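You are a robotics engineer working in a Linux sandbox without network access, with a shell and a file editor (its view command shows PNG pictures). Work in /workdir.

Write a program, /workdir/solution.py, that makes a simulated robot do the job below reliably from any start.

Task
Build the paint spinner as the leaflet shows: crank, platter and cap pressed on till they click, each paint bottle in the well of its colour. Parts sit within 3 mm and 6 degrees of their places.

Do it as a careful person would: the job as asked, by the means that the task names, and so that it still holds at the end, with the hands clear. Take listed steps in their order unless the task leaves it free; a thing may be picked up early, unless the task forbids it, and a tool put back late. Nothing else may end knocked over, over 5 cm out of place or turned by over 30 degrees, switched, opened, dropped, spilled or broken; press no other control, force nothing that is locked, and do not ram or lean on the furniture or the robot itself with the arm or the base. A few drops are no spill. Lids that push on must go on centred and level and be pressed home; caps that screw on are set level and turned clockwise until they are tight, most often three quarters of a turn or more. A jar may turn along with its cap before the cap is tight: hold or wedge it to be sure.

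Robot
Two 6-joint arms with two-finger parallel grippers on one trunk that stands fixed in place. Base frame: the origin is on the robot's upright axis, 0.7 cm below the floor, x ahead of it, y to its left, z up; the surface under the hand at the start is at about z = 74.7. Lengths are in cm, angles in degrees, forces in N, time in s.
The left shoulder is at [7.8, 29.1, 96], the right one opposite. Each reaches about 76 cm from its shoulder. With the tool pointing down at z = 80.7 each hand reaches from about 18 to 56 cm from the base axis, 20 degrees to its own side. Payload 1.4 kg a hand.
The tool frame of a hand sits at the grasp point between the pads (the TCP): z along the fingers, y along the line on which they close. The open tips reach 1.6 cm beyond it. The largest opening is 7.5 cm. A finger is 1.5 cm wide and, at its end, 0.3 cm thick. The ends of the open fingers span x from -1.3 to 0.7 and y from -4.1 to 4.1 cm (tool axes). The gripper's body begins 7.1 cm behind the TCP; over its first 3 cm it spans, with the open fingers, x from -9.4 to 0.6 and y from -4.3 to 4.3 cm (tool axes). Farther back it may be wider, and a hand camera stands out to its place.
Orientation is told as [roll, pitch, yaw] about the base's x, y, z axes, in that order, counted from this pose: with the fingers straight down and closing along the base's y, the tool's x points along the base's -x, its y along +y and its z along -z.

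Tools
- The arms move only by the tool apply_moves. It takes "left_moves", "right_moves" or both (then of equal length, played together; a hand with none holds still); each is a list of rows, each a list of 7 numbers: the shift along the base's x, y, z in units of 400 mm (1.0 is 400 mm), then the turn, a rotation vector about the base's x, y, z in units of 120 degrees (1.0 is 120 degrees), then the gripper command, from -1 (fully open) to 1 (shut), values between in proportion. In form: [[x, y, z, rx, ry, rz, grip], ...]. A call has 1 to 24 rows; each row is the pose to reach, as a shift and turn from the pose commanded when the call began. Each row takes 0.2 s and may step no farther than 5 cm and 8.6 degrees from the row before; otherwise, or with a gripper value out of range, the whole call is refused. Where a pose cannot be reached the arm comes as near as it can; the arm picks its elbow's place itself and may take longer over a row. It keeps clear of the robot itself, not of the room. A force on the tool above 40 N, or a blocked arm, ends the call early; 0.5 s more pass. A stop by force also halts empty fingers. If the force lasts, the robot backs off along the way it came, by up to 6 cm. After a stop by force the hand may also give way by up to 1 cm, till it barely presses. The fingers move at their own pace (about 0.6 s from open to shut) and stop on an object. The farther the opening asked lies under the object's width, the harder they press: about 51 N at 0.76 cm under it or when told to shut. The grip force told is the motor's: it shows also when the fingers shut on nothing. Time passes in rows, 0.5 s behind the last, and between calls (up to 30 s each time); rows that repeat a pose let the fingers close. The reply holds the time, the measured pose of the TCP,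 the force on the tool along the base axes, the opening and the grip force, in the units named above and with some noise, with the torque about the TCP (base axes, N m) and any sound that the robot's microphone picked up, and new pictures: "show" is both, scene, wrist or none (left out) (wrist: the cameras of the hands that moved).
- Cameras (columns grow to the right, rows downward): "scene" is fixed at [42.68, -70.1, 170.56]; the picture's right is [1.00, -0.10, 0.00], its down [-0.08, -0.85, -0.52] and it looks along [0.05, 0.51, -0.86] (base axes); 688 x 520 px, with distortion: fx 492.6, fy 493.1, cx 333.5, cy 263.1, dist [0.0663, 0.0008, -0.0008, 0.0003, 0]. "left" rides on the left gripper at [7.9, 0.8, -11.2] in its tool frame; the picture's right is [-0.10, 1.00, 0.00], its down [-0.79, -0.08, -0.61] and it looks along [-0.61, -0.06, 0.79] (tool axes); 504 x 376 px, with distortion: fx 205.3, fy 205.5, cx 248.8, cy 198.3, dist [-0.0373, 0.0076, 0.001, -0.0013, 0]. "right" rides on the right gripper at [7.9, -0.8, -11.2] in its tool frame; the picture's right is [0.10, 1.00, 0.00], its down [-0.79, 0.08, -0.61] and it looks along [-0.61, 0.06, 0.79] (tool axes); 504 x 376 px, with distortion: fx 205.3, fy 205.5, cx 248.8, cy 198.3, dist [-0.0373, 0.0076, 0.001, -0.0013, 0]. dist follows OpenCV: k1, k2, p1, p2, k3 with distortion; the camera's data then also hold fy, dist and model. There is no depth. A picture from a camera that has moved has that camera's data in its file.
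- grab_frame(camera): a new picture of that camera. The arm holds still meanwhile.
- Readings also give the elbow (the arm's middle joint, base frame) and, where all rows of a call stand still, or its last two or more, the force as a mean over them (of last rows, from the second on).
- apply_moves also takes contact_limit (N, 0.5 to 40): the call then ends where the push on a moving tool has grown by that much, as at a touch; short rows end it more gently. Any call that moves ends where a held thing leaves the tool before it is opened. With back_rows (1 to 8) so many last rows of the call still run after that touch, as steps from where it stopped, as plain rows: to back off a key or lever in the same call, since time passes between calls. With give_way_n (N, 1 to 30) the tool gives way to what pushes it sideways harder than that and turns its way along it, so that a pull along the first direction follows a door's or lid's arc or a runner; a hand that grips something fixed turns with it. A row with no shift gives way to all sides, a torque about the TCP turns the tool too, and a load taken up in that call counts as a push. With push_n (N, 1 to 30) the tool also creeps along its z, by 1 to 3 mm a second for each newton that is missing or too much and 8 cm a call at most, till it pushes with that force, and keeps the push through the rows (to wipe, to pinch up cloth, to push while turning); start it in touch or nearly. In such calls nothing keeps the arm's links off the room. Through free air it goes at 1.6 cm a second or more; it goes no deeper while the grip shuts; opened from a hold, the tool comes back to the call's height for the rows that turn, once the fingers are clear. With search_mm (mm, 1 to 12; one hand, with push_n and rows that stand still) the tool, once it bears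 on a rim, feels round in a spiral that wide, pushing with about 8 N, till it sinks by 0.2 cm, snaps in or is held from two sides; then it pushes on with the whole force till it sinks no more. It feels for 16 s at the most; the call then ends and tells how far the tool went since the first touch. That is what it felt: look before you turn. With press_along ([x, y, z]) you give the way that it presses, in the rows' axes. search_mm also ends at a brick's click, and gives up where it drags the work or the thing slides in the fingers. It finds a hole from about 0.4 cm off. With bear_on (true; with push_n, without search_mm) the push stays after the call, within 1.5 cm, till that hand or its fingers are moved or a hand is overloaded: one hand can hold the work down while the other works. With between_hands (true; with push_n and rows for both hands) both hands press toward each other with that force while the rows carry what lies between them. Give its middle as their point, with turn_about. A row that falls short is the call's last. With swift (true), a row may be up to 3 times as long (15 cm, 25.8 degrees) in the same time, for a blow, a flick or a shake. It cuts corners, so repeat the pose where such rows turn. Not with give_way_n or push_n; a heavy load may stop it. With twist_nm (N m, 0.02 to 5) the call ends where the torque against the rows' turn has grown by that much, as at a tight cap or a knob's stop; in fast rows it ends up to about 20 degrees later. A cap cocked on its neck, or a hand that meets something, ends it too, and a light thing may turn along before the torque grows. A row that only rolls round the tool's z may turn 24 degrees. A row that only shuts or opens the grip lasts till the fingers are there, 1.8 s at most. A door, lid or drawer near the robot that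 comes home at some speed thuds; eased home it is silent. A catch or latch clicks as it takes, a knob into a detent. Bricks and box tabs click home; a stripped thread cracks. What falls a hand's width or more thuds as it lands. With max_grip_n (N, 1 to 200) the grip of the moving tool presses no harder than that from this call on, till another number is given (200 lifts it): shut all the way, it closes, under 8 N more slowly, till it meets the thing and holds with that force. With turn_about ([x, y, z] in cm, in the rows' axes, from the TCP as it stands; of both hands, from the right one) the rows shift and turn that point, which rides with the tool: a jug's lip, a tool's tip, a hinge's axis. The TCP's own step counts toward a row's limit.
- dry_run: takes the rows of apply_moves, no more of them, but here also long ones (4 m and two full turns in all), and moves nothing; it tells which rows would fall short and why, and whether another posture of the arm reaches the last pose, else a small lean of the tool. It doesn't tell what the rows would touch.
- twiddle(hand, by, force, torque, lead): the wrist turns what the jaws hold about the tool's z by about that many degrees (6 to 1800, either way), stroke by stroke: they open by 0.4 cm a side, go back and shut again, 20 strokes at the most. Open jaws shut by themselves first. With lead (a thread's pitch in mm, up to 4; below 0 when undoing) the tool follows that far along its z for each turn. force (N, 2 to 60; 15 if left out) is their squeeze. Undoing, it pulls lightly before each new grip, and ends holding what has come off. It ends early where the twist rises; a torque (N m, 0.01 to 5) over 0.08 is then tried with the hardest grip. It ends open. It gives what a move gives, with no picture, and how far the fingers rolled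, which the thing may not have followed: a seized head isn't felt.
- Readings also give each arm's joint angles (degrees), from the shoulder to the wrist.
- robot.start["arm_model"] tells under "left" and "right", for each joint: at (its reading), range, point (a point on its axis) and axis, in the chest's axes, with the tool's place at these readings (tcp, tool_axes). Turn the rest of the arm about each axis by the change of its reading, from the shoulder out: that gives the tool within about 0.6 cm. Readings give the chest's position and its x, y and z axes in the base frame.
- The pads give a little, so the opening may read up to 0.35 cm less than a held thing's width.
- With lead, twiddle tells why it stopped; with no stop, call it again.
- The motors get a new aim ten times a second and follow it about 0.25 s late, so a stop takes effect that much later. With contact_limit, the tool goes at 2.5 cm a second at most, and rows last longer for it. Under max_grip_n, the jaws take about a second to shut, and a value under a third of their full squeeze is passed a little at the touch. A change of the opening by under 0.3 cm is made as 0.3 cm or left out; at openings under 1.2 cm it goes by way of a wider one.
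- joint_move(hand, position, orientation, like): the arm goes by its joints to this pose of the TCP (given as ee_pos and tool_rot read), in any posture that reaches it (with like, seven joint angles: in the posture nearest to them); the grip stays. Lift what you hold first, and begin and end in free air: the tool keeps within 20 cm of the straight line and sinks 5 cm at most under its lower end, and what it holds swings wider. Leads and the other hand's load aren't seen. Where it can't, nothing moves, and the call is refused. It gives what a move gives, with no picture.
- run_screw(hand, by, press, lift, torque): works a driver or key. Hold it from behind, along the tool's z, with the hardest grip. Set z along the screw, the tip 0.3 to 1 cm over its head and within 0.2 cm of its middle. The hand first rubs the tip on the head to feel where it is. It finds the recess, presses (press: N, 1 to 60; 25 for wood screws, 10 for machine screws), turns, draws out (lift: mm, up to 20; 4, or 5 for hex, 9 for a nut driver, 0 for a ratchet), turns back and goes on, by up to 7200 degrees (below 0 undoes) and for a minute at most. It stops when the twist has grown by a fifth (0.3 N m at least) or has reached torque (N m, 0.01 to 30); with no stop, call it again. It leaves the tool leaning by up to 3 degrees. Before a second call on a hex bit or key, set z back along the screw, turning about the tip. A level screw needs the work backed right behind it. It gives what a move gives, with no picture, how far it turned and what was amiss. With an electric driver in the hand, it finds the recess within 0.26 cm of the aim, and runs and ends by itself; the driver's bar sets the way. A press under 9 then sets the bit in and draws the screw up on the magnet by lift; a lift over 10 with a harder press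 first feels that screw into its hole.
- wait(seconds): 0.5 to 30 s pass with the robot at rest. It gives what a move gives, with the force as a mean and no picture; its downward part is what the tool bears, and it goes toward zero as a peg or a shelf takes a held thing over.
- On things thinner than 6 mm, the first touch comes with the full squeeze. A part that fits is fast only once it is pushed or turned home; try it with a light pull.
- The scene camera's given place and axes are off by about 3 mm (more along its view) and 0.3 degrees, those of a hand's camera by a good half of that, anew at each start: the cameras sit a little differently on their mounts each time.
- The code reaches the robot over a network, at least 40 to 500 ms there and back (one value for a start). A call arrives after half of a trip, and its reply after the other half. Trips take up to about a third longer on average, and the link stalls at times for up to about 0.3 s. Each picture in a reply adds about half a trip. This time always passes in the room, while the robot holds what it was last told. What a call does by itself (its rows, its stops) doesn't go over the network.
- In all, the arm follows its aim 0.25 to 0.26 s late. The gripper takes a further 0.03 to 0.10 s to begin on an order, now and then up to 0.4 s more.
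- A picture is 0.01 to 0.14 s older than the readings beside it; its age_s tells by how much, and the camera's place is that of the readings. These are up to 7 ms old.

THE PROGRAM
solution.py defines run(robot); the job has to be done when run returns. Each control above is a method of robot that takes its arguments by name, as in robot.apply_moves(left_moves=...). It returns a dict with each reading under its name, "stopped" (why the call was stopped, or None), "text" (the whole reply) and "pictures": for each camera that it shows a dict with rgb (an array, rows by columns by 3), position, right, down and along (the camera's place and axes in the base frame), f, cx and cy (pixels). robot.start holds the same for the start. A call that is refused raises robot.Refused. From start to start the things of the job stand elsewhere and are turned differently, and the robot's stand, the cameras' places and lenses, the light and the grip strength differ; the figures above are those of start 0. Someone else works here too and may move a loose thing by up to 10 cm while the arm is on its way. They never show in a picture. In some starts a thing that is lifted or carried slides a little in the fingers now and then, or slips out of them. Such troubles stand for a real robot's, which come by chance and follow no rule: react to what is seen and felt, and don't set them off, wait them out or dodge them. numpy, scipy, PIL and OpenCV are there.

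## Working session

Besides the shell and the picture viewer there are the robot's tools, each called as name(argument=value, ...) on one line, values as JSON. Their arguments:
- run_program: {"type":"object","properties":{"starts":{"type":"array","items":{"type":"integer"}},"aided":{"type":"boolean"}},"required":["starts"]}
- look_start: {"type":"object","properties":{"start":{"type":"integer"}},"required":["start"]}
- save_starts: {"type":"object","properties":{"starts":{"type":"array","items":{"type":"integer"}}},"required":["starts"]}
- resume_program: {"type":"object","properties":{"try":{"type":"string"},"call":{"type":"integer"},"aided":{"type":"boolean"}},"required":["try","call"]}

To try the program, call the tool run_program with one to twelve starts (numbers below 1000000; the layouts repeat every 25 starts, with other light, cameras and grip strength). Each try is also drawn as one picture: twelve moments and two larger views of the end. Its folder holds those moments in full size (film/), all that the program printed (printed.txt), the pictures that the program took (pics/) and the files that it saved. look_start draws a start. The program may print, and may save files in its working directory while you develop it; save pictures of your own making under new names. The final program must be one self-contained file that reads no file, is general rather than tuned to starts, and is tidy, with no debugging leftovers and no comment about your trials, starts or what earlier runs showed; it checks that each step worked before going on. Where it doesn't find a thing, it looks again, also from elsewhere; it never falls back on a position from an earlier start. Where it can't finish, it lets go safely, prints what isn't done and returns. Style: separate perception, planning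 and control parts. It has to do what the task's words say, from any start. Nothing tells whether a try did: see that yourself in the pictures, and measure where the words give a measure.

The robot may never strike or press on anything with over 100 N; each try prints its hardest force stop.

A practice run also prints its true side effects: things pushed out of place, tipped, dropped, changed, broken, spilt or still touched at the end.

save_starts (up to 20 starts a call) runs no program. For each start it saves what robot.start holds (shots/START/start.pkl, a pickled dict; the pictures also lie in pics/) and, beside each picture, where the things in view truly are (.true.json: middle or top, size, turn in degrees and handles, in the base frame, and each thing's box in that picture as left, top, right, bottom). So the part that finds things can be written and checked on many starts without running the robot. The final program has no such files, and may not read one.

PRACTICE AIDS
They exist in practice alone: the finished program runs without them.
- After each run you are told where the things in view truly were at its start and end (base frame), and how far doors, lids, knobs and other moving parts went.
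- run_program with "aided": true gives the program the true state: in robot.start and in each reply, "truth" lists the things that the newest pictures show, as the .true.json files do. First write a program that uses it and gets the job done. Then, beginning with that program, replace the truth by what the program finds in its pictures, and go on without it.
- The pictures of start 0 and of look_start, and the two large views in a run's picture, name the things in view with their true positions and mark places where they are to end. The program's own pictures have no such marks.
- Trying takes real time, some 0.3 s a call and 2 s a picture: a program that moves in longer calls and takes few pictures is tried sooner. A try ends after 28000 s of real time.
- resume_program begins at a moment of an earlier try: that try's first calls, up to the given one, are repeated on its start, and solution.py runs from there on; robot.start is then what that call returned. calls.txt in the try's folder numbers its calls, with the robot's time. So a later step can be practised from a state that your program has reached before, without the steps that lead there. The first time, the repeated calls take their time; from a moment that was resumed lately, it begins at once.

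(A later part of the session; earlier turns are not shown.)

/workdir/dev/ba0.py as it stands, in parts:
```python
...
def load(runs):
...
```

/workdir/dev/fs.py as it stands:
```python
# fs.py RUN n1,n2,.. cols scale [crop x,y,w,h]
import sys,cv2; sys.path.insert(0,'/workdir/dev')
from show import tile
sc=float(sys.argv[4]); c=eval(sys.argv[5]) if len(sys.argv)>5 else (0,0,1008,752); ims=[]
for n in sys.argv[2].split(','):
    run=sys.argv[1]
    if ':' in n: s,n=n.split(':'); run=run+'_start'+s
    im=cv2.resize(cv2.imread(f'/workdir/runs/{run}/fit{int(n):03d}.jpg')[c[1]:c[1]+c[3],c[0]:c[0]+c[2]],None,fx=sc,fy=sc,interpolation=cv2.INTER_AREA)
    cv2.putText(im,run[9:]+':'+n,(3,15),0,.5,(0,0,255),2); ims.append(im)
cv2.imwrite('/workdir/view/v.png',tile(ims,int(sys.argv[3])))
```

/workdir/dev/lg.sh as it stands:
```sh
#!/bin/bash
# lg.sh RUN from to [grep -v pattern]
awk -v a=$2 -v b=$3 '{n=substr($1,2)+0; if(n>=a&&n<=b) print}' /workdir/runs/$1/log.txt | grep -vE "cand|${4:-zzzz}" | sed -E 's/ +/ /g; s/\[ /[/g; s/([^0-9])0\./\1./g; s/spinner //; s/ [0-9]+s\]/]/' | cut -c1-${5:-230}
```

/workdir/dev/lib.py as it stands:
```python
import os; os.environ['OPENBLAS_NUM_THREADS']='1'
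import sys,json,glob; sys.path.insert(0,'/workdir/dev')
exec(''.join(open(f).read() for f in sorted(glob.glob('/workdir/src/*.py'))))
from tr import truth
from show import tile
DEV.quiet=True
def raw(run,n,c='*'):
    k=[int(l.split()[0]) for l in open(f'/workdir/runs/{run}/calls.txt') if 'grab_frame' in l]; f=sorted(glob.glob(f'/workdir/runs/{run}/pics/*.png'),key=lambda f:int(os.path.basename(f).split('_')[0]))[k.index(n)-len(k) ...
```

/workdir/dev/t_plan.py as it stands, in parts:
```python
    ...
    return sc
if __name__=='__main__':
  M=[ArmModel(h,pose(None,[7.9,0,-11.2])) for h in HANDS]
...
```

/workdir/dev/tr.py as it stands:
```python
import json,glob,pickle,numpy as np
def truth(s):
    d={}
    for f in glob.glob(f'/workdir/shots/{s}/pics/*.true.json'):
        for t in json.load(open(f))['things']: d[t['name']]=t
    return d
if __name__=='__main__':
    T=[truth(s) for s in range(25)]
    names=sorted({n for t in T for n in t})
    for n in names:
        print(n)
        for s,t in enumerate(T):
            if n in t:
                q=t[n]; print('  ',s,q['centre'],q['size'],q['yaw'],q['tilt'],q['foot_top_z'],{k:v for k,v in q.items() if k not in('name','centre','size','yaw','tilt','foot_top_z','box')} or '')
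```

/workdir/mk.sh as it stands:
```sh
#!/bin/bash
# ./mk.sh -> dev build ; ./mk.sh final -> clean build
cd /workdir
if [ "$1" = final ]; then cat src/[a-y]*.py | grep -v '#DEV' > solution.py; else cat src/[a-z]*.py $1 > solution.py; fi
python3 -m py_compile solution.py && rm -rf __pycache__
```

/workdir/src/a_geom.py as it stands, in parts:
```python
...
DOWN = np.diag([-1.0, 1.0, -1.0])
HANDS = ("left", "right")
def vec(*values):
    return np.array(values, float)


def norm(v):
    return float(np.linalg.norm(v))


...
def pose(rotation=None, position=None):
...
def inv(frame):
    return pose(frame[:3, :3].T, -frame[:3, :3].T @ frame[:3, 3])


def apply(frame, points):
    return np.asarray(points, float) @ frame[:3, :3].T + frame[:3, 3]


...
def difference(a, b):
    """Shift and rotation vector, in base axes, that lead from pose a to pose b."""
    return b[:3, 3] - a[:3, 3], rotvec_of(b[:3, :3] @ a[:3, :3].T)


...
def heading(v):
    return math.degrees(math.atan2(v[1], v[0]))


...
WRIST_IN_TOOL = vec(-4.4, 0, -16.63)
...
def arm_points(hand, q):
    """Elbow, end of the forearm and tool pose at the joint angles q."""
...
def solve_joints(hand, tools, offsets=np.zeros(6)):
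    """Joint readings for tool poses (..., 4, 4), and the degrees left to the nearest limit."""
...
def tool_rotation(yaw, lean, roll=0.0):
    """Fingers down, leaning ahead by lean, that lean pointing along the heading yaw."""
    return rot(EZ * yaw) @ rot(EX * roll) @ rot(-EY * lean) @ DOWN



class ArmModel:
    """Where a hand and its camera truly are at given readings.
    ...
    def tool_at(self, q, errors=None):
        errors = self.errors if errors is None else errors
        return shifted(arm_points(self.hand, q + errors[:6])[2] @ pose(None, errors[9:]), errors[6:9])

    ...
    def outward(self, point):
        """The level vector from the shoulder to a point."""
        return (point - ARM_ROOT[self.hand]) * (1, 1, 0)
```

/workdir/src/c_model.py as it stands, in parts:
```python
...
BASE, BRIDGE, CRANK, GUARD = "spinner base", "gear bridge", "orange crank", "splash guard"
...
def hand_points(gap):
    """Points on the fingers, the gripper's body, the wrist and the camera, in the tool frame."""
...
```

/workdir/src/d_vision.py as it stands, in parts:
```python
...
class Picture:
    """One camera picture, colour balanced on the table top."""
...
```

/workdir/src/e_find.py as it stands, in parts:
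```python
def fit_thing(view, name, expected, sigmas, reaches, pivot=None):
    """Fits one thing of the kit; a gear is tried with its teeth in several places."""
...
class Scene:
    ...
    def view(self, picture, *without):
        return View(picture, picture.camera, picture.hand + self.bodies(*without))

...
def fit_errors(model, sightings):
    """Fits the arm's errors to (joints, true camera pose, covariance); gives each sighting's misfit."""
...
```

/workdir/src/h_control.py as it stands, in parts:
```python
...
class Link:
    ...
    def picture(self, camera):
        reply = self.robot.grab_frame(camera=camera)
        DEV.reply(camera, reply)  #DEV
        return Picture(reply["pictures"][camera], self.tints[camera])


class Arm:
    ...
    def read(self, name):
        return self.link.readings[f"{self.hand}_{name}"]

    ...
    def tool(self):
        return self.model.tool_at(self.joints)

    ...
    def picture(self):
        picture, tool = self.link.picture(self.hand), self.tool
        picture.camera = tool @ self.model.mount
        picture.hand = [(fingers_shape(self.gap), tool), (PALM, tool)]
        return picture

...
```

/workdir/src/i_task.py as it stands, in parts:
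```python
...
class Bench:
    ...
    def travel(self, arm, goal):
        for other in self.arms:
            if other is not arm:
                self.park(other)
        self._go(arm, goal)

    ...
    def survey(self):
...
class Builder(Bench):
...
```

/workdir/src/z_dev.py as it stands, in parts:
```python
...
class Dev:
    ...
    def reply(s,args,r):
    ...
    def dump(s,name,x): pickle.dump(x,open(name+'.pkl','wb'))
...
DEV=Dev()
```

```bash
cd /workdir && cat exp/e4.py | head -70; tail -5 runs/011_start3/calls.txt | cut -c1-300; python3 -c "
import pickle
d=pickle.load(open('shots/0/start.pkl','rb'))
print(d.keys()); print(d['arm_model'])" | cut -c1-2500
```

```text
def run(robot):
    g=Rig(robot); rng=np.random.default_rng(1); h='left'
    T={t['name']:t for t in robot.start['truth']}
    park(g,'right')
    b=np.array(T['spinner base']['centre'])
    V=pose(tool_rotation(radial(h,b),28),b+[2.5,0,9])
    g.joint(h,V,hold=2,tag='to')
    for i in range(5):
        g.r=robot.wait(seconds=1); g.log.append(dict(g.r,tag='wait',hand=h,cmd=g.cmd[h].copy()))
    for i in range(5): g.rows(h,[V],tag='still')
    q0=solve_joints(h,V)[0]
    for j in range(5):
        st=(.08,.1,.1,.3,.3)[j]
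        for k in list(range(1,7))+list(range(5,-7,-1))+[0]:
            g.rows(h,[arm_points(h,q0+np.eye(6)[j]*st*k)[2]],tag='j%d'%j)
    for i in range(8):
        W=shifted(V,rng.uniform(-1,1,3)); g.line(h,W,tag='plain',show='wrist'); q=solve_joints(h,W)[0]
        g.rows(h,[arm_points(h,q+vec(.5,.6,.7,1.5,1.5,1.5)*(-1)**(k//(1+i%2))*(1-k/23))[2] for k in range(24)],tag='dither',show='wrist')
    g.save()
252 489.1 s apply_moves
253 489.3 s grab_frame
254 491.1 s apply_moves
255 493.2 s apply_moves
256 493.4 s grab_frame
dict_keys(['stopped', 'text', 'time', 'left_ee_pos', 'left_tool_rot', 'left_ft_force', 'left_moment', 'left_finger_gap', 'left_grasp_force', 'left_joint angles', 'left_elbow', 'right_ee_pos', 'right_tool_rot', 'right_ft_force', 'right_moment', 'right_finger_gap', 'right_grasp_force', 'right_joint angles', 'right_elbow', 'chest position', 'chest axes', 'pictures', 'arm_model'])
{'left': {'at': [27.0, 9.71, 0.0, 82.47, 87.67, 89.56, 26.74], 'range': [[-148.0, 173.0], [-88.0, 118.0], [0.0, 0.0], [2.0, 175.0], [-88.0, 88.0], [2.0, 178.0], [-118.0, 118.0]], 'point': [[6.0, 30.0, -4.09], [7.78, 29.09, 0.0], [7.78, 29.09, 0.0], [11.75, 27.07, 26.02], [33.76, 15.85, 31.09], [37.3, 14.05, 23.7], [33.78, 15.81, 20.16]], 'axis': [[0.0, 0.0, -1.0], [0.454, 0.891, 0.0], [0.0, 0.0, 0.0], [0.454, 0.891, 0.0], [0.454, 0.891, 0.0], [0.891, -0.454, 0.0027], [0.0011, 0.0081, 1.0]], 'slides': [False, False, False, False, False, False, False], 'tcp': [29.36, 15.73, 7.06], 'tool_axes': [[-1.0, 0.0047, 0.0011], [0.0047, 1.0, -0.0081], [-0.0011, -0.0081, -1.0]]}, 'right': {'at': [-29.5, 5.16, 0.0, 90.41, 84.16, 90.47, -29.27], 'range': [[-148.0, 173.0], [-88.0, 118.0], [0.0, 0.0], [2.0, 175.0], [-88.0, 88.0], [2.0, 178.0], [-118.0, 118.0]], 'point': [[6.0, -30.0, -4.09], [7.74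, -30.98, 0.0], [7.74, -30.98, 0.0], [9.81, -32.15, 26.29], [31.54, -44.45, 29.89], [35.01, -46.41, 22.5], [31.57, -44.5, 18.96]], 'axis': [[0.0, 0.0, 1.0], [0.4924, 0.8704, 0.0], [0.0, 0.0, 0.0], [0.4924, 0.8704, 0.0], [0.4924, 0.8704, 0.0], [-0.8704, 0.4924, -0.0047], [0.0, -0.0094, -1.0]], 'slides': [False, False, False, False, False, False, False], 'tcp': [27.17, -44.6, 5.86], 'tool_axes': [[-1.0, 0.0041, -0.0001], [0.0041, 0.9999, -0.0094], [0.0, -0.0094, -1.0]]}}
```

```bash
cd /workdir && dev/lg.sh 011_start3 0 256 'held change|cmp|\. [lr] |hover|touch|seen|searched|MOUNTED|calib' 200 | grep -E 'plan|track|errors|mount' | sed -E 's/sd \[[^]]*\]//' | head -70
```

```text
[15] mount [.09 -.15 .01] .49 [7.74 .84 -11.32]
[15] errors left [. -.33 .75 2.41 .6 -2.27 .97 -.92 .38 .03 -.02 .09] err [-.25 -.64 .69] tilt .0/0 yaw -.4
[36] mount [-.09 -.21 .44] .38 [8.04 -.7 -11.52]
[36] errors right [.01 .63 -.92 5.03 -.61 -4.09 .73 -.86 .42 .13 .1 .02] err [-.25 -.64 .69] tilt .0/0 yaw -.4
[44] plan red gear left .00 slant 10.60 [-48.92 33.52 107.48 25.78 -2.69 -3.8 ] None
[47] fit#13 track red gear .96 74  err [-.2 -.83 .49] tilt .5/0 yaw -.4
[47] plan red gear left -1.00 slant 9.83 [-48.6 34.26 105.22 27.86 -.86 3.69] None
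[64] fit#22 track red gear .97 79  err [-.23 -.65 .44] tilt .1/0 yaw -.9
[64] plan yellow gear right .35 slant 16.53 [15.49 58.37 63.13 37.77 -3.62 -10.34] None
[67] fit#23 track yellow gear .93 101  err [-.46 -1.06 .08] tilt 14.2/14 yaw 6.6
[67] plan yellow gear right -.63 slant 16.21 [16.06 59.27 60.97 40.24 -6.12 -11.09] None
[91] fit#34 track yellow gear .85 109  err [-.42 -.4 .42] tilt .5/0 yaw -9.0
[91] plan blue gear right .08 slant 17.37 [2.92 41.83 93.01 23.04 .85 6.07] None
[94] fit#35 track blue gear .90 149  err [-.66 -1.14 .09] tilt .7/0 yaw -.8
[94] plan blue gear right -.92 slant 17.65 [2.83 40.71 94.67 22.23 .33 5.31] None
[115] fit#46 track blue gear .87 151  err [-.33 -.64 .37] tilt .3/0 yaw -.5
[115] plan gear bridge right 1.54 slant 29.70 [7.97 31.53 114.87 27.65 30.28 91.15] None
[118] fit#47 track gear bridge .99 166  err [-.53 -.61 .25] tilt .2/0 yaw -.2
[118] plan gear bridge right .44 slant 35.01 [6.06 33.38 113.18 28.05 35.61 92.57] None
[149] fit#64 track gear bridge .99 154  err [-.08 -.07 .75] tilt .8/0 yaw .0
[149] plan orange crank right 6.15 slant 22.61 [57.69 26.64 136.63 20.62 -20.37 40.57] None
[152] fit#65 track orange crank .98 92  err [-.57 -.57 .02] tilt 93.0/90 yaw -.4
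[152] plan splash guard left .24 slant 16.29 [48.26 33.94 103.61 24.13 -5.7 -3.91] None
[157] fit#66 track splash guard .80 171  err [-.45 -.64 .24] tilt 1.9/0 yaw .0
[157] plan splash guard left -.77 slant 18.66 [48.31 32.56 107.07 19.78 -6.38 -4.36] None
[174] fit#75 track splash guard .92 169  err [-.31 -.68 .32] tilt .7/0 yaw -.0
[174] plan black platter left .00 slant 8.93 [8.16 32.36 108.55 27.33 -.25 -1.58] None
[177] fit#76 track black platter .97 124  err [-.37 -.56 .17] tilt 2.1/0 yaw .0
[177] plan black platter left -.99 slant 8.03 [8.25 32.91 106.51 29.74 .08 1.85] None
[188] plan purple cap left 6.40 slant 1.16 [6.05 74.33 33.95 70.04 -.57 -99.12] None
[191] fit#79 track purple cap 1.00 150  err [.82 -.15 1.13] tilt 2.4/0 yaw .0
[191] plan purple cap left 5.73 slant 2.36 [5.46 75.57 30.72 70.4 1.72 -99.15] None
[195] plan blue paint bottle right .42 slant 23.75 [1.62 68.89 40.3 42.33 -.15 4.17] None
[199] fit#80 track blue paint bottle .33 91  err [-.15 -.68 -1.34] tilt 25.4/0 yaw .0
[199] plan blue paint bottle right -.51 slant 29.25 [2.02 65.18 47.4 33.46 2.09 8.04] None
[216] fit#89 track blue paint bottle .97 106  err [-.29 -.47 .37] tilt 1.4/0 yaw .0
[216] plan yellow paint bottle right .02 slant 8.55 [-14.9 30.31 108.76 27.74 -.75 -1.4 ] None
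[219] fit#90 track yellow paint bottle .93 100  err [-.91 -1.19 .02] tilt 1.4/0 yaw .0
[219] plan yellow paint bottle right -.98 slant 9.14 [-14.3 30.92 108.63 26.67 -.76 2.47] None
[235] plan red paint bottle left .29 slant .37 [-58.65 33.03 104.59 39.47 -.96 4. ] None
[239] fit#97 track red paint bottle .94 90  err [-.24 -.82 .45] tilt .5/0 yaw .0
[239] plan red paint bottle left -.71 slant .48 [-58.61 33.51 103.87 40. -1.03 4.93] None
[256] fit#106 track red paint bottle .88 69  err [-.3 -.78 .35] tilt 1.2/0 yaw .0
```

```bash
cd /workdir && cat > /tmp/t1.py <<'E'
exec(open('/workdir/dev/lib.py').read())
import pickle
st=pickle.load(open('/workdir/shots/3/start.pkl','rb'))
def rd(h): return pose(Rotation.from_euler("xyz", st[h+"_tool_rot"], degrees=True).as_matrix()@DOWN, st[h+'_ee_pos'])
m=inv(rd('left'))@Picture(st['pictures']['left'],[]).told
M=ArmModel('left',m); M.errors=vec(0,-.33,.75,2.41,.6,-2.27,.97,-.92,.38,.03,-.02,.09)
for c in (177,191,239):
    d=raw('011_start3',c); print({k:v for k,v in d.items() if k in('age_s','position')})
    T=Picture(d,[]).told@inv(m); q,mg=solve_joints('left',T); print(c,T[:3,3],q,mg,difference(T,arm_points('left',q)[2]),difference(T,M.tool_at(q)))
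E
python3 /tmp/t1.py; sed -n 186,196p runs/011_start3/calls.txt; dev/lg.sh 011_start3 186 195; python3 dev/fs.py 011_start3 79,78 2 0.6
```

```text
{'position': [32.41, 34.64, 93.75], 'age_s': 0.047}
177 [42.46 35.15 84.35] [  8.12  25.52 104.24  38.04  -0.45  -1.01] 45.238192274204245 (array([ 0.,  0., -0.]), array([0., 0., 0.])) (array([-0.5 , -0.8 ,  0.18]), array([ 0.61,  2.94, -2.12]))
{'position': [59.58, 47.65, 93.2], 'age_s': 0.036}
191 [58.52 39.8  81.93] [  6.02  74.93  21.72  83.23  -0.37 -98.97] 3.9797141597251926 (array([0., 0., 0.]), array([ 0., -0., -0.])) (array([-0.09, -0.85,  0.28]), array([ 0.25,  2.87, -2.28]))
{'position': [19.24, 7.83, 96.46], 'age_s': 0.038}
239 [23.34  0.52 85.53] [-58.76  27.44  98.92  50.95  -0.6    3.8 ] 37.05136648331368 (array([0., 0., 0.]), array([0., 0., 0.])) (array([0.51, 0.48, 0.38]), array([ 2.75,  0.91, -2.26]))
186 365.5 s grab_frame
187 367.2 s apply_moves
188 369.3 s apply_moves
189 371.2 s apply_moves
190 374.9 s apply_moves
191 375.1 s grab_frame
192 376.9 s apply_moves
193 378.6 s apply_moves
194 380.2 s apply_moves
195 381.2 s apply_moves
196 387.0 s apply_moves
[186] fit#78 held black platter .58 130 sd [.01 .02 .04 .32 .33 1.21] err [-.15 -.54 .23] tilt .6/1 yaw -.0
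[186] held change [-.03 -.01 .06] [-.03 -.47 .14] grip point [.06 .01 1.18]
[186] TROUBLE the black platter is not seen in the hand
[188] plan purple cap left 6.40 slant 1.16 [6.05 74.33 33.95 70.04 -.57 -99.12] None
[191] fit#79 track purple cap 1.00 150 sd [.01 .07 .14 1.34 .41 2.68] err [.82 -.15 1.13] tilt 2.4/0 yaw .0
[191] plan purple cap left 5.73 slant 2.36 [5.46 75.57 30.72 70.4 1.72 -99.15] None
[194] . l 5 [1.82 .21 -2.03] {'contact_limit': 7} F [4.8, .3, 1.8] gap 4.38 .10 stopped in row 3 (left hand): the force on the tool changed by as much 
[195] TROUBLE the hand met something on its way to the purple cap
[195] plan blue paint bottle right .42 slant 23.75 [1.62 68.89 40.3 42.33 -.15 4.17] None
```

View /workdir/view/v.png

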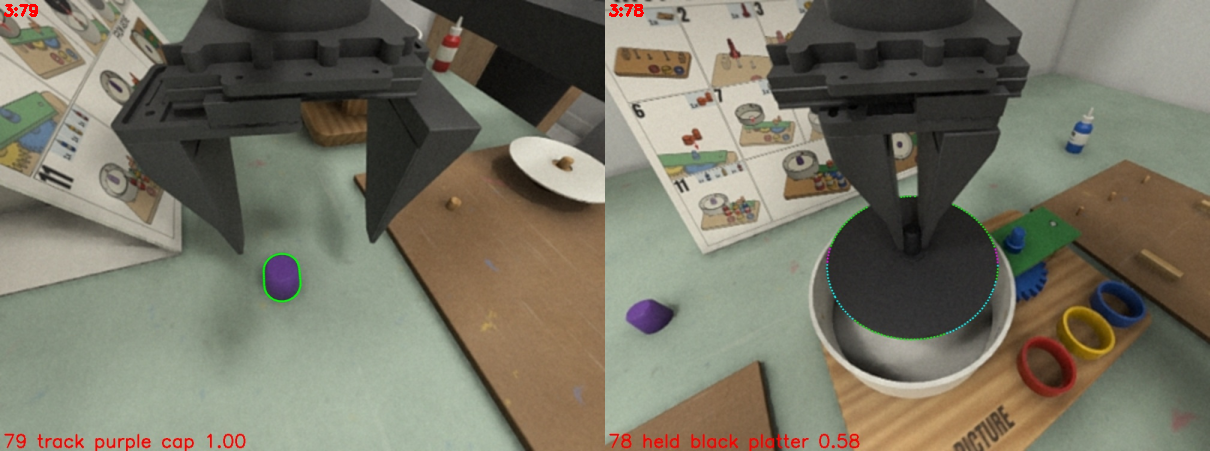

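```bash
cd /workdir && cat dev/kin2.py | head -60; python3 -c "
import pickle,numpy as np
np.set_printoptions(precision=0,suppress=True,linewidth=200)
d=pickle.load(open('view/kin.pkl','rb')); print(type(d),len(d))
for k,v in (d.items() if isinstance(d,dict) else enumerate(d[:3])): print(k,len(v),str(v)[:300])
"; cat exp/lib0.py | head -60
```

```text
exec(open('/workdir/dev/ba0.py').read())
rec=pickle.load(open('/workdir/view/kin.pkl','rb'))
def jac(h,q):
    T=arm_points(h,q)[2]; return np.array([np.concatenate(difference(T,arm_points(h,q+np.eye(6)[k]*.01)[2]))*100 for k in range(6)]).T
def pot(h,q,c):
    e,f,T=arm_points(h,q); return 1.2*e[2]+.9*f[2]+.4*apply(T,WRIST_IN_TOOL)[2]+.7*apply(T,c)[2]
def tau(h,q,c): return -np.array([pot(h,q+np.eye(6)[k]*.01,c)-pot(h,q,c) for k in range(6)])*100*57.3*.0981
for model in ('joint','sag','sagback','fric','all'):
 RES=[]
 for run in ['005_start8','005_start19','005_start14']:
  for h in HANDS:
    R_=[r for r in rec if (r['run'],r['hand'])==(run,h)]; Bf=R_[-1]['B']; R_=[r for r in R_ if np.allclose(r['B'],Bf)]
    Y=np.array([np.concatenate(difference(r['tool'],r['cam']@inv(pose((inv(r['tool'])@r['told'])[:3,:3],[7.9,.8 if h=='left' else -.8,-11.15])))) for r in R_])
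    A_=[]
    for r in R_:
        T=r['tool']; q=solve_joints(h,T)[0]; J=jac(h,q); t=tau(h,q,[-3.4,0,-8]); cols=[J,np.eye(6)[:,:3],np.kron(np.eye(2),T[:3,:3])[:,:3]]; pr=[.05]*6+[1]*3+[30]*3
        if model in('sag','sagback','all'): cols.append((J*t)[:,1:5]); pr+=[1]*4
        if model in('sagback','all'): cols.append((J*np.tanh(t/.03))[:,3:6]); pr+=[1]*3
        if model in('fric','all'): cols.append(J*(solve_joints(h,r['cmd'])[0]-q)); pr+=[2]*6
        A_.append(np.hstack(cols))
    A_=np.array(A_); W=1/vec(.1,.1,.1,.25,.25,.25); Aw=(A_*W[:,None]).reshape(-1,A_.shape[2])
    x=np.linalg.solve(Aw.T@Aw+np.diag(pr),Aw.T@(Y*W).ravel())
    for k in range(len(Y)):
        m=np.arange(len(Y))!=k; Ak=(A_[m]*W[:,None]).reshape(-1,A_.shape[2]); RES.append(Y[k]-A_[k]@np.linalg.solve(Ak.T@Ak+np.diag(pr),Ak.T@(Y[m]*W).ravel()))
    if model in('joint','sagback'): print('  ',len(Y),x)
 print(model,'loo',np.std(RES,0),np.median(np.abs(RES),0)*1.48)
<class 'list'> 110
0 11 {'run': '005_start8', 'hand': 'left', 'i': 1, 'tool': array([[-0.,  1.,  0., 50.],
       [ 1.,  0., -0., 25.],
       [-0.,  0., -1., 87.],
       [ 0.,  0.,  0.,  1.]]), 'told': array([[ 1.,  0.,  0., 47.],
       [ 0., -1., -1., 35.],
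       [ 0.,  1., -1., 96.],
       [ 0.,  0.,  0.,  1.]]), 'c
1 11 {'run': '005_start8', 'hand': 'left', 'i': 2, 'tool': array([[-1., -0.,  1., 49.],
       [-0.,  1.,  0., 20.],
       [-1.,  0., -1., 88.],
       [ 0.,  0.,  0.,  1.]]), 'told': array([[-0.,  0.,  1., 36.],
       [ 1., -0.,  0., 18.],
       [ 0.,  1., -0., 91.],
       [ 0.,  0.,  0.,  1.]]), 'c
2 11 {'run': '005_start8', 'hand': 'left', 'i': 3, 'tool': array([[-1.,  0.,  0., 46.],
       [ 0.,  1., -0., 13.],
       [-0., -0., -1., 90.],
       [ 0.,  0.,  0.,  1.]]), 'told': array([[ 0.,  1.,  1., 36.],
       [ 1., -0., -0., 14.],
       [ 0.,  1., -1., 99.],
       [ 0.,  0.,  0.,  1.]]), 'c
import pickle, time
CAM_IN_TOOL={'left':vec(7.9,0.8,-11.2),'right':vec(7.9,-0.8,-11.2)}
class Rig:
    verbose=False
    def __init__(s,robot):
        s.robot=robot; s.r=robot.start; s.log=[]
        s.cmd={h:s.meas(h) for h in HANDS}; s.grip={h:-1.0 for h in HANDS}
    def meas(s,h):
        return pose(Rotation.from_euler('xyz',s.r[h+'_tool_rot'],degrees=True).as_matrix()@DOWN,s.r[h+'_ee_pos'])
    def rows(s,h,poses,show=None,tag='',**kw):
        for i in range(0,len(poses),24):
            ch=poses[i:i+24]; rows=[]
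            for T in ch:
                d,w=difference(s.cmd[h],T); rows.append([float(x) for x in (*(d/40),*(w/120),s.grip[h])])
            a={h+'_moves':rows}; a.update(kw)
            if show and i+24>=len(poses): a['show']=show
            s.r=s.robot.apply_moves(**a); s.cmd[h]=ch[-1]
            s.log.append(dict(s.r,tag=tag,hand=h,cmd=s.cmd[h].copy()))
            if s.r['stopped']:
                print('STOP',tag,s.r['stopped']); s.cmd[h]=s.meas(h); break
        d,w=difference(poses[-1],s.meas(h))
        if s.verbose: print(tag,h,'t',s.r['time'],'err',d.round(2),w.round(1),'F',s.r[h+'_ft_force'],'gap',s.r[h+'_finger_gap'],s.r[h+'_grasp_force'])
        return s.r
    def line(s,h,T,step=3.0,hold=0,**kw):
        d,w=difference(s.cmd[h],T); n=max(1,math.ceil(max(norm(d)/step,norm(w)/7)))
        return s.rows(h,[blend(s.cmd[h],T,(i+1)/n) for i in range(n)]+[T]*hold,**kw)
    def joint(s,h,T,hold=0,**kw):
        q0,_=solve_joints(h,s.cmd[h]); q1,m=solve_joints(h,T)
        if m<0: print('unreachable',kw.get('tag'),q1,m); return
        n=1
        while True:
            P=[s.cmd[h]]+[arm_points(h,q0+(q1-q0)*(i+1)/n)[2] for i in range(n)]
            D=[difference(a,b) for a,b in zip(P,P[1:])]
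            if all(norm(d)<4 and norm(w)<8 for d,w in D): break
            n+=1
        return s.rows(h,P[1:]+[T]*hold,**kw)
    def set_gap(s,h,gap,n=4,**kw):
        s.grip[h]=float(np.clip(1-2*gap/7.5,-1,1)); return s.rows(h,[s.cmd[h]]*n,**kw)
    def grab(s,c,tag=''):
        r=s.robot.grab_frame(camera=c); s.log.append(dict(r,tag=tag,hand=c)); return r
    def save(s,name='log.pkl'):
        pickle.dump(s.log,open(name,'wb'))
def view_pose(h,target,yaw,lean,dist,off=20):
    """tool pose whose camera sees target at dist, off degrees above the optical axis in the picture"""
    R=tool_rotation(yaw,lean); a=math.radians(37.6-off)
    return pose(R,np.array(target)-R@(CAM_IN_TOOL[h]+dist*vec(-math.sin(a),0,math.cos(a))))
def radial(h,p): return heading(np.array(p)-ARM_ROOT[h])
def hand_pts(h):
    P=[]
    for z in np.linspace(-7,1.6,6):
        for y in (-4.2,4.2):
            for x in np.linspace(0.7,-1.3-(1.6-z)*0.85,3): P.append((x,y*(1+(1.6-z)*0.07),z))
    for z in (-7,-10,-14):
        for x in (-9.4,-4.4,0.6):
            for y in (-4.3,0,4.3): P.append((x,y,z))
    for z in (-18,-22,-26):
        for x in (-9,-1): 
            for y in (-3.5,3.5): P.append((x,y,z))
    c=CAM_IN_TOOL[h]
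    for d in [(0,0,0),(3,0,0),(0,0,-3),(3,0,-3),(-3,0,-2),(1,1.5,-1),(1,-1.5,-1)]: P.append(c+d)
```

```bash
cd /workdir && cat > exp/e5.py <<'E'
def run(robot):
    DEV.reply('start', robot.start)
    b=Builder(robot); rng=np.random.default_rng(0); rec=[]; dry=[]
    b.survey(); sc=b.scene; base=sc.loose[BASE]; pts=hand_points(7.5)
    for arm in b.arms[::-1]:
        m=arm.model; Q=[]
        while len(Q)<42:
            q=vec(heading(m.outward(base[:3,3]))+rng.uniform(-40,40),rng.uniform(0,80),rng.uniform(20,135),rng.uniform(-40,86),rng.uniform(-80,80)*rng.choice([.2,1]),rng.uniform(-112,112))
            T=m.tool_at(q); P=apply(T,pts); c=apply(inv(T@m.mount),base[:3,3])
            if P[:,2].min()<sc.table+10 or P[:,0].max()>64 or P[:,0].min()<24 or norm(c)>30 or c[2]<0 or abs(c[0]/c[2])>.5 or not -.55<c[1]/c[2]<0: continue
            if len(Q)<10 and q[2]>50: continue
            Q.append(q)
        cur=arm.joints
        while Q:
            q=Q.pop(int(np.argmin([abs(x-cur).max() for x in Q]))); cur=q
            b.travel(arm,m.tool_at(q)); p=arm.picture(); view=sc.view(p,BASE)
            fit=fit_thing(view,BASE,base,(1,1,1,4,4,4),(25,18,12,7,4,3,2),pose(None,arm.tool[:3,3]))
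            rec.append(dict(hand=arm.hand,q=arm.joints,cmd=q,cam=base@inv(fit.place)@view.camera,cov=fit.covariance,sup=fit.support,n=fit.count,mount=m.mount,errors=m.errors.copy(),truth=dict(DEV.truth[BASE]),base=base,F=arm.read('ft_force'),told=p.told,reading=arm.reading))
        if robot.start['truth'][0]['centre'][0]>0 and arm.hand=='right':
            b.travel(arm,pose(tool_rotation(20,20),[42,-20,sc.table+14]))
            while len(dry)<90:
                p=vec(rng.uniform(20,38),rng.uniform(-60,10),sc.table+rng.uniform(2,12))
                T=pose(tool_rotation(heading(m.outward(p))+rng.uniform(-60,60),rng.uniform(-10,45)),p)
                if solve_joints('right',T)[1]<3: continue
                d,w=difference(arm.command,T)
                try: r=robot.dry_run(right_moves=[[*map(float,d/40),*map(float,w/120),-1]])
                except robot.Refused as e: r={'text':str(e)}
                dry.append((T,r))
    DEV.dump('rec',(rec,dry))
E
./mk.sh exp/e5.py
```

```text
(no output)
```

run_program(starts=[3,1,2], aided=true)

```text
start 3: the program ran to its end; ended at 333 s after 305 calls; force stops 0; side effects: none; picture: runs/012_start3/film.png
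truly, at the start (base frame, cm): spinner base middle [45.4, 9.3, 77.4], turned -85.0 degrees; red gear middle [31.5, 2.0, 77.7], turned -6.0 degrees; yellow gear middle [56.5, -16.4, 76.5], turned 58.0 degrees; blue gear middle [51.6, -27.6, 78.1], turned -84.0 degrees; gear bridge middle [41.9, -21.0, 77.3], turned -84.0 degrees; splash guard middle [39.2, 53.5, 77.5], turned 8.0 degrees; round card middle [29.8, 33.2, 77.5], turned -82.0 degrees; red paint bottle middle [24.0, 1.7, 78.6], turned -80.0 degrees; yellow paint bottle middle [42.3, -38.7, 78.6], turned -137.0 degrees; blue paint bottle middle [64.9, -28.0, 78.6], turned 133.0 degrees; orange crank middle [27.3, -18.8, 75.8], turned -171.0 degrees; black platter middle [42.6, 35.0, 77.0], turned -82.0 degrees; purple cap middle [59.2, 39.4, 75.7], turned 31.0 degrees; bowl board middle [34.8, 40.7, 76.4], turned -82.0 degrees; gear board middle [42.4, -21.0, 75.5], turned -84.0 degrees
truly, at the end (base frame, cm): spinner base middle [45.4, 9.3, 77.4], turned -85.0 degrees; red gear middle [31.5, 2.0, 77.7], turned -6.0 degrees; yellow gear middle [56.5, -16.4, 76.5], turned 58.0 degrees; blue gear middle [51.6, -27.6, 78.1], turned -84.0 degrees; gear bridge middle [41.9, -21.0, 77.3], turned -84.0 degrees; splash guard middle [39.2, 53.5, 77.5], turned 8.0 degrees; round card middle [29.8, 33.2, 77.5], turned -82.0 degrees; red paint bottle middle [24.0, 1.7, 78.6], turned -80.0 degrees; yellow paint bottle middle [42.3, -38.7, 78.6], turned -137.0 degrees; blue paint bottle middle [64.9, -28.0, 78.6], turned 133.0 degrees; orange crank middle [27.3, -18.8, 75.8], turned -171.0 degrees; black platter middle [42.6, 35.0, 77.0], turned -82.0 degrees; purple cap middle [59.2, 39.4, 75.7], turned 31.0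 degrees; spinner leaflet middle [78.9, 16.2, 87.6], turned -83.0 degrees; bowl board middle [34.8, 40.7, 76.4], turned -82.0 degrees; gear board middle [42.4, -21.0, 75.5], turned -84.0 degrees

start 1: the program ran to its end; ended at 428 s after 306 calls; force stops 0; side effects: none; picture: runs/012_start1/film.png
truly, at the start (base frame, cm): spinner base middle [46.9, 1.9, 77.4], turned -86.0 degrees; red gear middle [37.9, -36.2, 78.5], turned -38.0 degrees; yellow gear middle [60.2, -23.4, 76.5], turned -12.0 degrees; blue gear middle [55.5, -36.6, 78.1], turned -88.0 degrees; gear bridge middle [46.2, -29.4, 77.3], turned -88.0 degrees; splash guard middle [54.5, 48.8, 77.5], turned -159.0 degrees; round card middle [40.3, 26.9, 77.4], turned -80.0 degrees; red paint bottle middle [37.4, -47.4, 78.6], turned 49.0 degrees; yellow paint bottle middle [49.4, -49.7, 78.6], turned 103.0 degrees; blue paint bottle middle [34.7, -12.0, 78.6], turned 100.0 degrees; orange crank middle [30.0, -29.4, 75.3], turned -2.0 degrees; black platter middle [66.9, 31.9, 76.2], turned -16.0 degrees; purple cap middle [30.6, 38.1, 76.5], turned 11.0 degrees; gear board middle [46.7, -29.4, 75.5], turned -88.0 degrees; bowl board middle [45.0, 34.7, 76.4], turned -80.0 degrees
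truly, at the end (base frame, cm): spinner base middle [46.9, 1.9, 77.4], turned -86.0 degrees; red gear middle [37.9, -36.2, 78.5], turned -38.0 degrees; yellow gear middle [60.2, -23.4, 76.5], turned -12.0 degrees; blue gear middle [55.5, -36.6, 78.1], turned -88.0 degrees; gear bridge middle [46.2, -29.4, 77.3], turned -88.0 degrees; splash guard middle [54.5, 48.8, 77.5], turned -159.0 degrees; round card middle [40.3, 26.9, 77.4], turned -80.0 degrees; red paint bottle middle [37.4, -47.4, 78.6], turned 49.0 degrees; yellow paint bottle middle [49.4, -49.7, 78.6], turned 103.0 degrees; blue paint bottle middle [34.7, -12.0, 78.6], turned 100.0 degrees; orange crank middle [30.0, -29.4, 75.3], turned -2.0 degrees; black platter middle [66.9, 31.9, 76.2], turned -16.0 degrees; purple cap middle [30.6, 38.1, 76.5], turned 11.0 degrees; bowl board middle [45.0, 34.7, 76.4], turned -80.0 degrees; spinner leaflet middle [81.3, -0.9, 87.6], turned -85.0 degrees; gear board middle [46.7, -29.4, 75.5], turned -88.0 degrees

start 2: the program ran to its end; ended at 322 s after 306 calls; force stops 0; side effects: none; picture: runs/012_start2/film.png
truly, at the start (base frame, cm): spinner base middle [53.2, -1.2, 77.8], turned -93.0 degrees; red gear middle [29.7, -23.1, 78.1], turned 105.0 degrees; yellow gear middle [69.3, -20.6, 76.1], turned 129.0 degrees; blue gear middle [62.4, -47.8, 78.2], turned -123.0 degrees; gear bridge middle [48.1, -31.5, 77.7], turned -93.0 degrees; splash guard middle [60.6, 42.7, 77.9], turned 0.0 degrees; round card middle [47.5, 23.7, 77.9], turned -90.0 degrees; red paint bottle middle [36.7, -22.1, 79.8], turned 73.0 degrees; yellow paint bottle middle [43.0, -49.1, 79.0], turned -101.0 degrees; blue paint bottle middle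 [37.0, -1.4, 79.0], turned -13.0 degrees; orange crank middle [33.6, -14.4, 75.8], turned 60.0 degrees; black platter middle [35.4, 8.5, 76.6], turned 170.0 degrees; purple cap middle [49.5, 34.4, 76.9], turned -172.0 degrees; gear board middle [48.6, -31.5, 75.9], turned -93.0 degrees; bowl board middle [53.5, 30.5, 76.8], turned -90.0 degrees
truly, at the end (base frame, cm): spinner base middle [53.2, -1.2, 77.8], turned -93.0 degrees; red gear middle [29.7, -23.1, 78.1], turned 105.0 degrees; yellow gear middle [69.3, -20.6, 76.1], turned 129.0 degrees; blue gear middle [62.4, -47.8, 78.2], turned -123.0 degrees; gear bridge middle [48.1, -31.5, 77.7], turned -93.0 degrees; splash guard middle [60.6, 42.7, 77.9], turned 0.0 degrees; round card middle [47.5, 23.7, 77.9], turned -90.0 degrees; red paint bottle middle [36.7, -22.1, 79.8], turned 73.0 degrees; yellow paint bottle middle [43.0, -49.1, 79.0], turned -101.0 degrees; blue paint bottle middle [37.0, -1.4, 79.0], turned -13.0 degrees; orange crank middle [33.6, -14.4, 75.8], turned 60.0 degrees; black platter middle [35.4, 8.5, 76.6], turned 170.0 degrees; purple cap middle [49.5, 34.4, 76.9], turned -172.0 degrees; bowl board middle [53.5, 30.5, 76.8], turned -90.0 degrees; gear board middle [48.6, -31.5, 75.9], turned -93.0 degrees; spinner leaflet middle [88.2, -4.8, 88.1], turned -89.0 degrees
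```

```bash
cd /workdir && cat > dev/kin3.py <<'E'
exec(open('/workdir/dev/lib.py').read())
def jac(h,q):
    T=arm_points(h,q)[2]; return np.array([np.concatenate(difference(T,arm_points(h,q+np.eye(6)[k]*.01)[2]))*100 for k in range(6)]).T
def pot(h,q,c):
    e,f,T=arm_points(h,q); return 1.2*e[2]+.9*f[2]+.4*apply(T,WRIST_IN_TOOL)[2]+.7*apply(T,c)[2]
def tau(h,q,c): return -np.array([pot(h,q+np.eye(6)[k]*.01,c)-pot(h,q,c) for k in range(6)])*100*57.3*.0981
S=[]
for s in (1,2,3):
    rec,dry=pickle.load(open(f'/workdir/runs/012_start{s}/rec.pkl','rb'))
    for h in HANDS: S.append([r for r in rec if r['hand']==h and r['sup']>.6 and r['n']>100])
if __name__=='__main__':
  for R in S:
    m=ArmModel(R[0]['hand'],R[0]['mount']); m.errors=R[0]['errors']
    E=np.array([np.concatenate(difference(m.tool_at(r['q']),r['cam']@inv(m.mount))) for r in R])
    print(len(R),m.errors,'\n  rms',np.sqrt((E**2).mean(0)),'max',abs(E).max(0))
    for k in np.argsort(-np.linalg.norm(E*[1,1,1,.4,.4,.4],axis=1))[:3]: print('    ',R[k]['q'].round(),E[k],round(R[k]['sup'],2))
    mis=fit_errors(m,[(r['q'],r['cam'],r['cov']) for r in R]);E=np.array([np.concatenate(difference(m.tool_at(r['q']),r['cam']@inv(m.mount))) for r in R])
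    print('  refit',m.errors,'\n  rms',np.sqrt((E**2).mean(0)))
  print(dry[0][1]); print(set(re.sub(r'[-\d.]+','',d[1]['text'])[:200] for d in dry for re in [__import__('re')]))
E
python3 dev/kin3.py
```

```text
42 [ 0.   -0.2   0.69  2.67  1.12  4.25  1.07 -0.82  0.45  0.01 -0.06  0.08] 
  rms [0.19 0.18 0.18 0.15 0.3  0.29] max [0.64 0.56 0.65 0.36 0.96 0.75]
     [-26.  69.  23.  80. -21.  71.] [-0.64  0.56 -0.65  0.28  0.96  0.75] 0.91
     [-30.  63.  25.  81.   7. 100.] [-0.47  0.47 -0.45  0.2   0.65  0.7 ] 0.84
     [-40.  66.  22.  82.   7. -40.] [-0.45  0.33 -0.37 -0.1   0.63  0.55] 0.88
  refit [-0.01  0.81 -0.6   3.07  1.07  4.38  0.81 -0.7   0.48 -0.01  0.02 -0.03] 
  rms [0.14 0.16 0.13 0.14 0.29 0.26]
42 [ 0.34  0.03  0.39  2.   -1.33 -3.15  0.77 -1.01  0.66  0.03  0.03  0.08] 
  rms [0.14 0.13 0.11 0.21 0.27 0.2 ] max [0.58 0.35 0.41 0.59 0.65 0.44]
     [  31.   64.   21.   81.   -2. -101.] [-0.58 -0.12 -0.15  0.26 -0.05  0.01] 0.93
     [32. 68. 24. 66. 12. 53.] [-0.5  -0.09 -0.19 -0.45  0.05 -0.2 ] 0.81
     [ 53.  63.  35.  69. -32.   8.] [-0.02 -0.09 -0.41 -0.21  0.3  -0.26] 0.78
  refit [-0.02  0.49 -0.44  2.37 -1.28 -2.91  0.52 -0.86  0.37 -0.02  0.05 -0.14] 
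  rms [0.13 0.11 0.07 0.21 0.27 0.17]
42 [ 0.   -0.4   0.44  0.96 -0.31  1.54  0.54 -0.1  -0.01 -0.03 -0.04  0.02] 
  rms [0.07 0.09 0.12 0.23 0.31 0.17] max [0.24 0.17 0.28 0.7  0.73 0.5 ]
     [-45.  63.  34.  60.   6. -94.] [-0.12 -0.13 -0.2   0.28  0.73 -0.36] 0.88
     [-40.  65.  24.  69.   5. -37.] [-0.24 -0.15 -0.26 -0.03  0.22 -0.12] 0.87
     [-25.  13. 132. -20. -27. -89.] [ 0.05 -0.12  0.28 -0.    0.39 -0.5 ] 0.83
  refit [ 0.02  0.43  0.06  0.7  -0.45  1.54  0.39 -0.01  0.49 -0.07 -0.05  0.05] 
  rms [0.07 0.08 0.08 0.25 0.22 0.15]
42 [-0.21  0.25  0.69 -1.28  0.17 -1.95 -0.33 -0.39  0.83  0.02  0.04  0.12] 
  rms [0.09 0.12 0.12 0.24 0.27 0.26] max [0.25 0.32 0.3  0.67 0.64 0.55]
     [ 32.  65.  29.  66.  12. -81.] [ 0.11 -0.32 -0.17 -0.21 -0.23 -0.33] 0.9
     [ 26.  62.  35.  84.  10. -56.] [ 0.25 -0.12 -0.03  0.1  -0.48 -0.53] 0.88
     [ 41.  68.  25.  79. -22.  71.] [-0.02 -0.14 -0.27 -0.3   0.07 -0.55] 0.86
  refit [-0.35  0.36  0.33 -1.    0.11 -1.93 -0.37 -0.34  0.55 -0.02  0.06 -0.03] 
  rms [0.07 0.1  0.1  0.21 0.27 0.23]
42 [ 0.   -0.28  0.79  2.36  0.61 -2.23  0.97 -0.92  0.44  0.04 -0.02  0.11] 
  rms [0.23 0.15 0.19 0.2  0.26 0.29] max [0.94 0.32 0.45 0.66 0.62 0.57]
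     [-30.  64.  29.  76.   4.  61.] [-0.94 -0.18 -0.43  0.05  0.62 -0.42] 0.79
     [-16.  64.  24.  84. -15.  54.] [-0.84 -0.18 -0.45 -0.07  0.54 -0.26] 0.87
     [-40.  53.  49.  78.   6. -88.] [-0.19  0.15 -0.44  0.28  0.06  0.31] 0.89
  refit [-0.03  0.35 -0.06  2.57  0.56 -2.    0.79 -0.7   0.44 -0.03 -0.03  0.08] 
  rms [0.2  0.14 0.15 0.22 0.26 0.2 ]
42 [-0.21  0.69 -1.03  5.04 -0.54 -3.87  0.52 -0.76  0.47  0.13  0.03  0.06] 
  rms [0.34 0.25 0.11 0.39 0.47 0.37] max [0.73 0.58 0.23 1.   0.97 1.34]
     [ 17.  73.  24.  73.  47. -33.] [-0.18 -0.58 -0.08 -0.29  0.49 -1.34] 0.78
     [  54.   49.   54.   65.  -14. -110.] [ 0.72 -0.04  0.09 -0.48 -0.83 -0.13] 0.81
     [ 43.  54.  49.  68.   9. -99.] [ 0.68 -0.01  0.02 -0.67 -0.85 -0.02] 0.86
  refit [-0.1   1.2  -1.75  5.46 -0.73 -4.    0.89 -0.93  0.1   0.02  0.3  -0.44] 
  rms [0.21 0.14 0.08 0.26 0.47 0.37]
{'stopped': None, 'text': 'every row is in reach', 'every row is in reach': '', 'truth': [{'name': 'spinner base', 'centre': [45.4, 9.3, 77.4], 'size': [28.0, 18.0, 6.1], 'yaw': -85.0, 'tilt': 0, 'foot_top_z': [74.4, 80.5]}, {'name': 'red gear', 'centre': [31.5, 2.0, 77.7], 'size': [3.6, 3.4, 6.6], 'yaw': -6.0, 'tilt': 0, 'foot_top_z': [74.4, 81.0]}, {'name': 'yellow gear', 'centre': [56.5, -16.4, 76.5], 'size': [6.5, 6.5, 2.7], 'yaw': 58.0, 'tilt': 14, 'foot_top_z': [74.1, 78.9]}, {'name': 'blue gear', 'centre': [51.6, -27.6, 78.1], 'size': [8.4, 8.3, 5.8], 'yaw': -84.0, 'tilt': 0, 'foot_top_z': [75.2, 81.0]}, {'name': 'gear bridge', 'centre': [41.9, -21.0, 77.3], 'size': [24.4, 5.0, 1.8], 'yaw': -84.0, 'tilt': 0, 'foot_top_z': [76.4, 78.2]}, {'name': 'splash guard', 'centre': [39.2, 53.5, 77.5], 'size': [13.9, 13.9, 4.6], 'yaw': 8.0, 'tilt': 0, 'foot_top_z': [75.2, 79.8]}, {'name': 'round card', 'centre':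 [29.8, 33.2, 77.5], 'size': [10.0, 10.0, 0.2], 'yaw': -82.0, 'tilt': 0, 'foot_top_z': [77.4, 77.5]}, {'name': 'red paint bottle', 'centre': [24.0, 1.7, 78.6], 'size': [3.0, 3.0, 8.4], 'yaw': -80.0, 'tilt': 0, 'foot_top_z': [74.4, 82.8]}, {'name': 'yellow paint bottle', 'centre': [42.3, -38.7, 78.6], 'size': [3.0, 3.0, 8.4], 'yaw': -137.0, 'tilt': 0, 'foot_top_z': [74.4, 82.8]}, {'name': 'blue paint bottle', 'centre': [64.9, -28.0, 78.6], 'size': [3.0, 3.0, 8.4], 'yaw': 133.0, 'tilt': 0, 'foot_top_z': [74.4, 82.8]}, {'name': 'orange crank', 'centre': [27.3, -18.8, 75.8], 'size': [4.8, 2.2, 4.6], 'yaw': -171.0, 'tilt': 90, 'foot_top_z': [73.9, 77.7]}, {'name': 'black platter', 'centre': [42.6, 35.0, 77.0], 'size': [10.4, 10.4, 3.6], 'yaw': -82.0, 'tilt': 0, 'foot_top_z': [75.2, 78.8]}, {'name': 'purple cap', 'centre': [59.2, 39.4, 75.7], 'size': [2.8, 2.8, 2.7], 'yaw': 31.0, 'tilt': 0, 'foot_top_z': [74.4, 77.1]}, {'name': 'gear board', 'centre': [42.4, -21.0, 75.5], 'size': [26.0, 28.0, 2.2], 'yaw': -84.0, 'tilt': 0, 'foot_top_z': [74.4, 76.6]}, {'name': 'bowl board', 'centre': [34.8, 40.7, 76.4], 'size': [27.0, 28.0, 4.0], 'yaw': -82.0, 'tilt': 0, 'foot_top_z': [74.4, 78.4]}], 'pictures': {}}
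{'every row is in reach', "right hand would fall short: row  (row : the arm would meet the robot's body; short by  cm and  degrees; no clear posture reaches the last pose from here; it does with the tool turned by [, , ] degree"}
```

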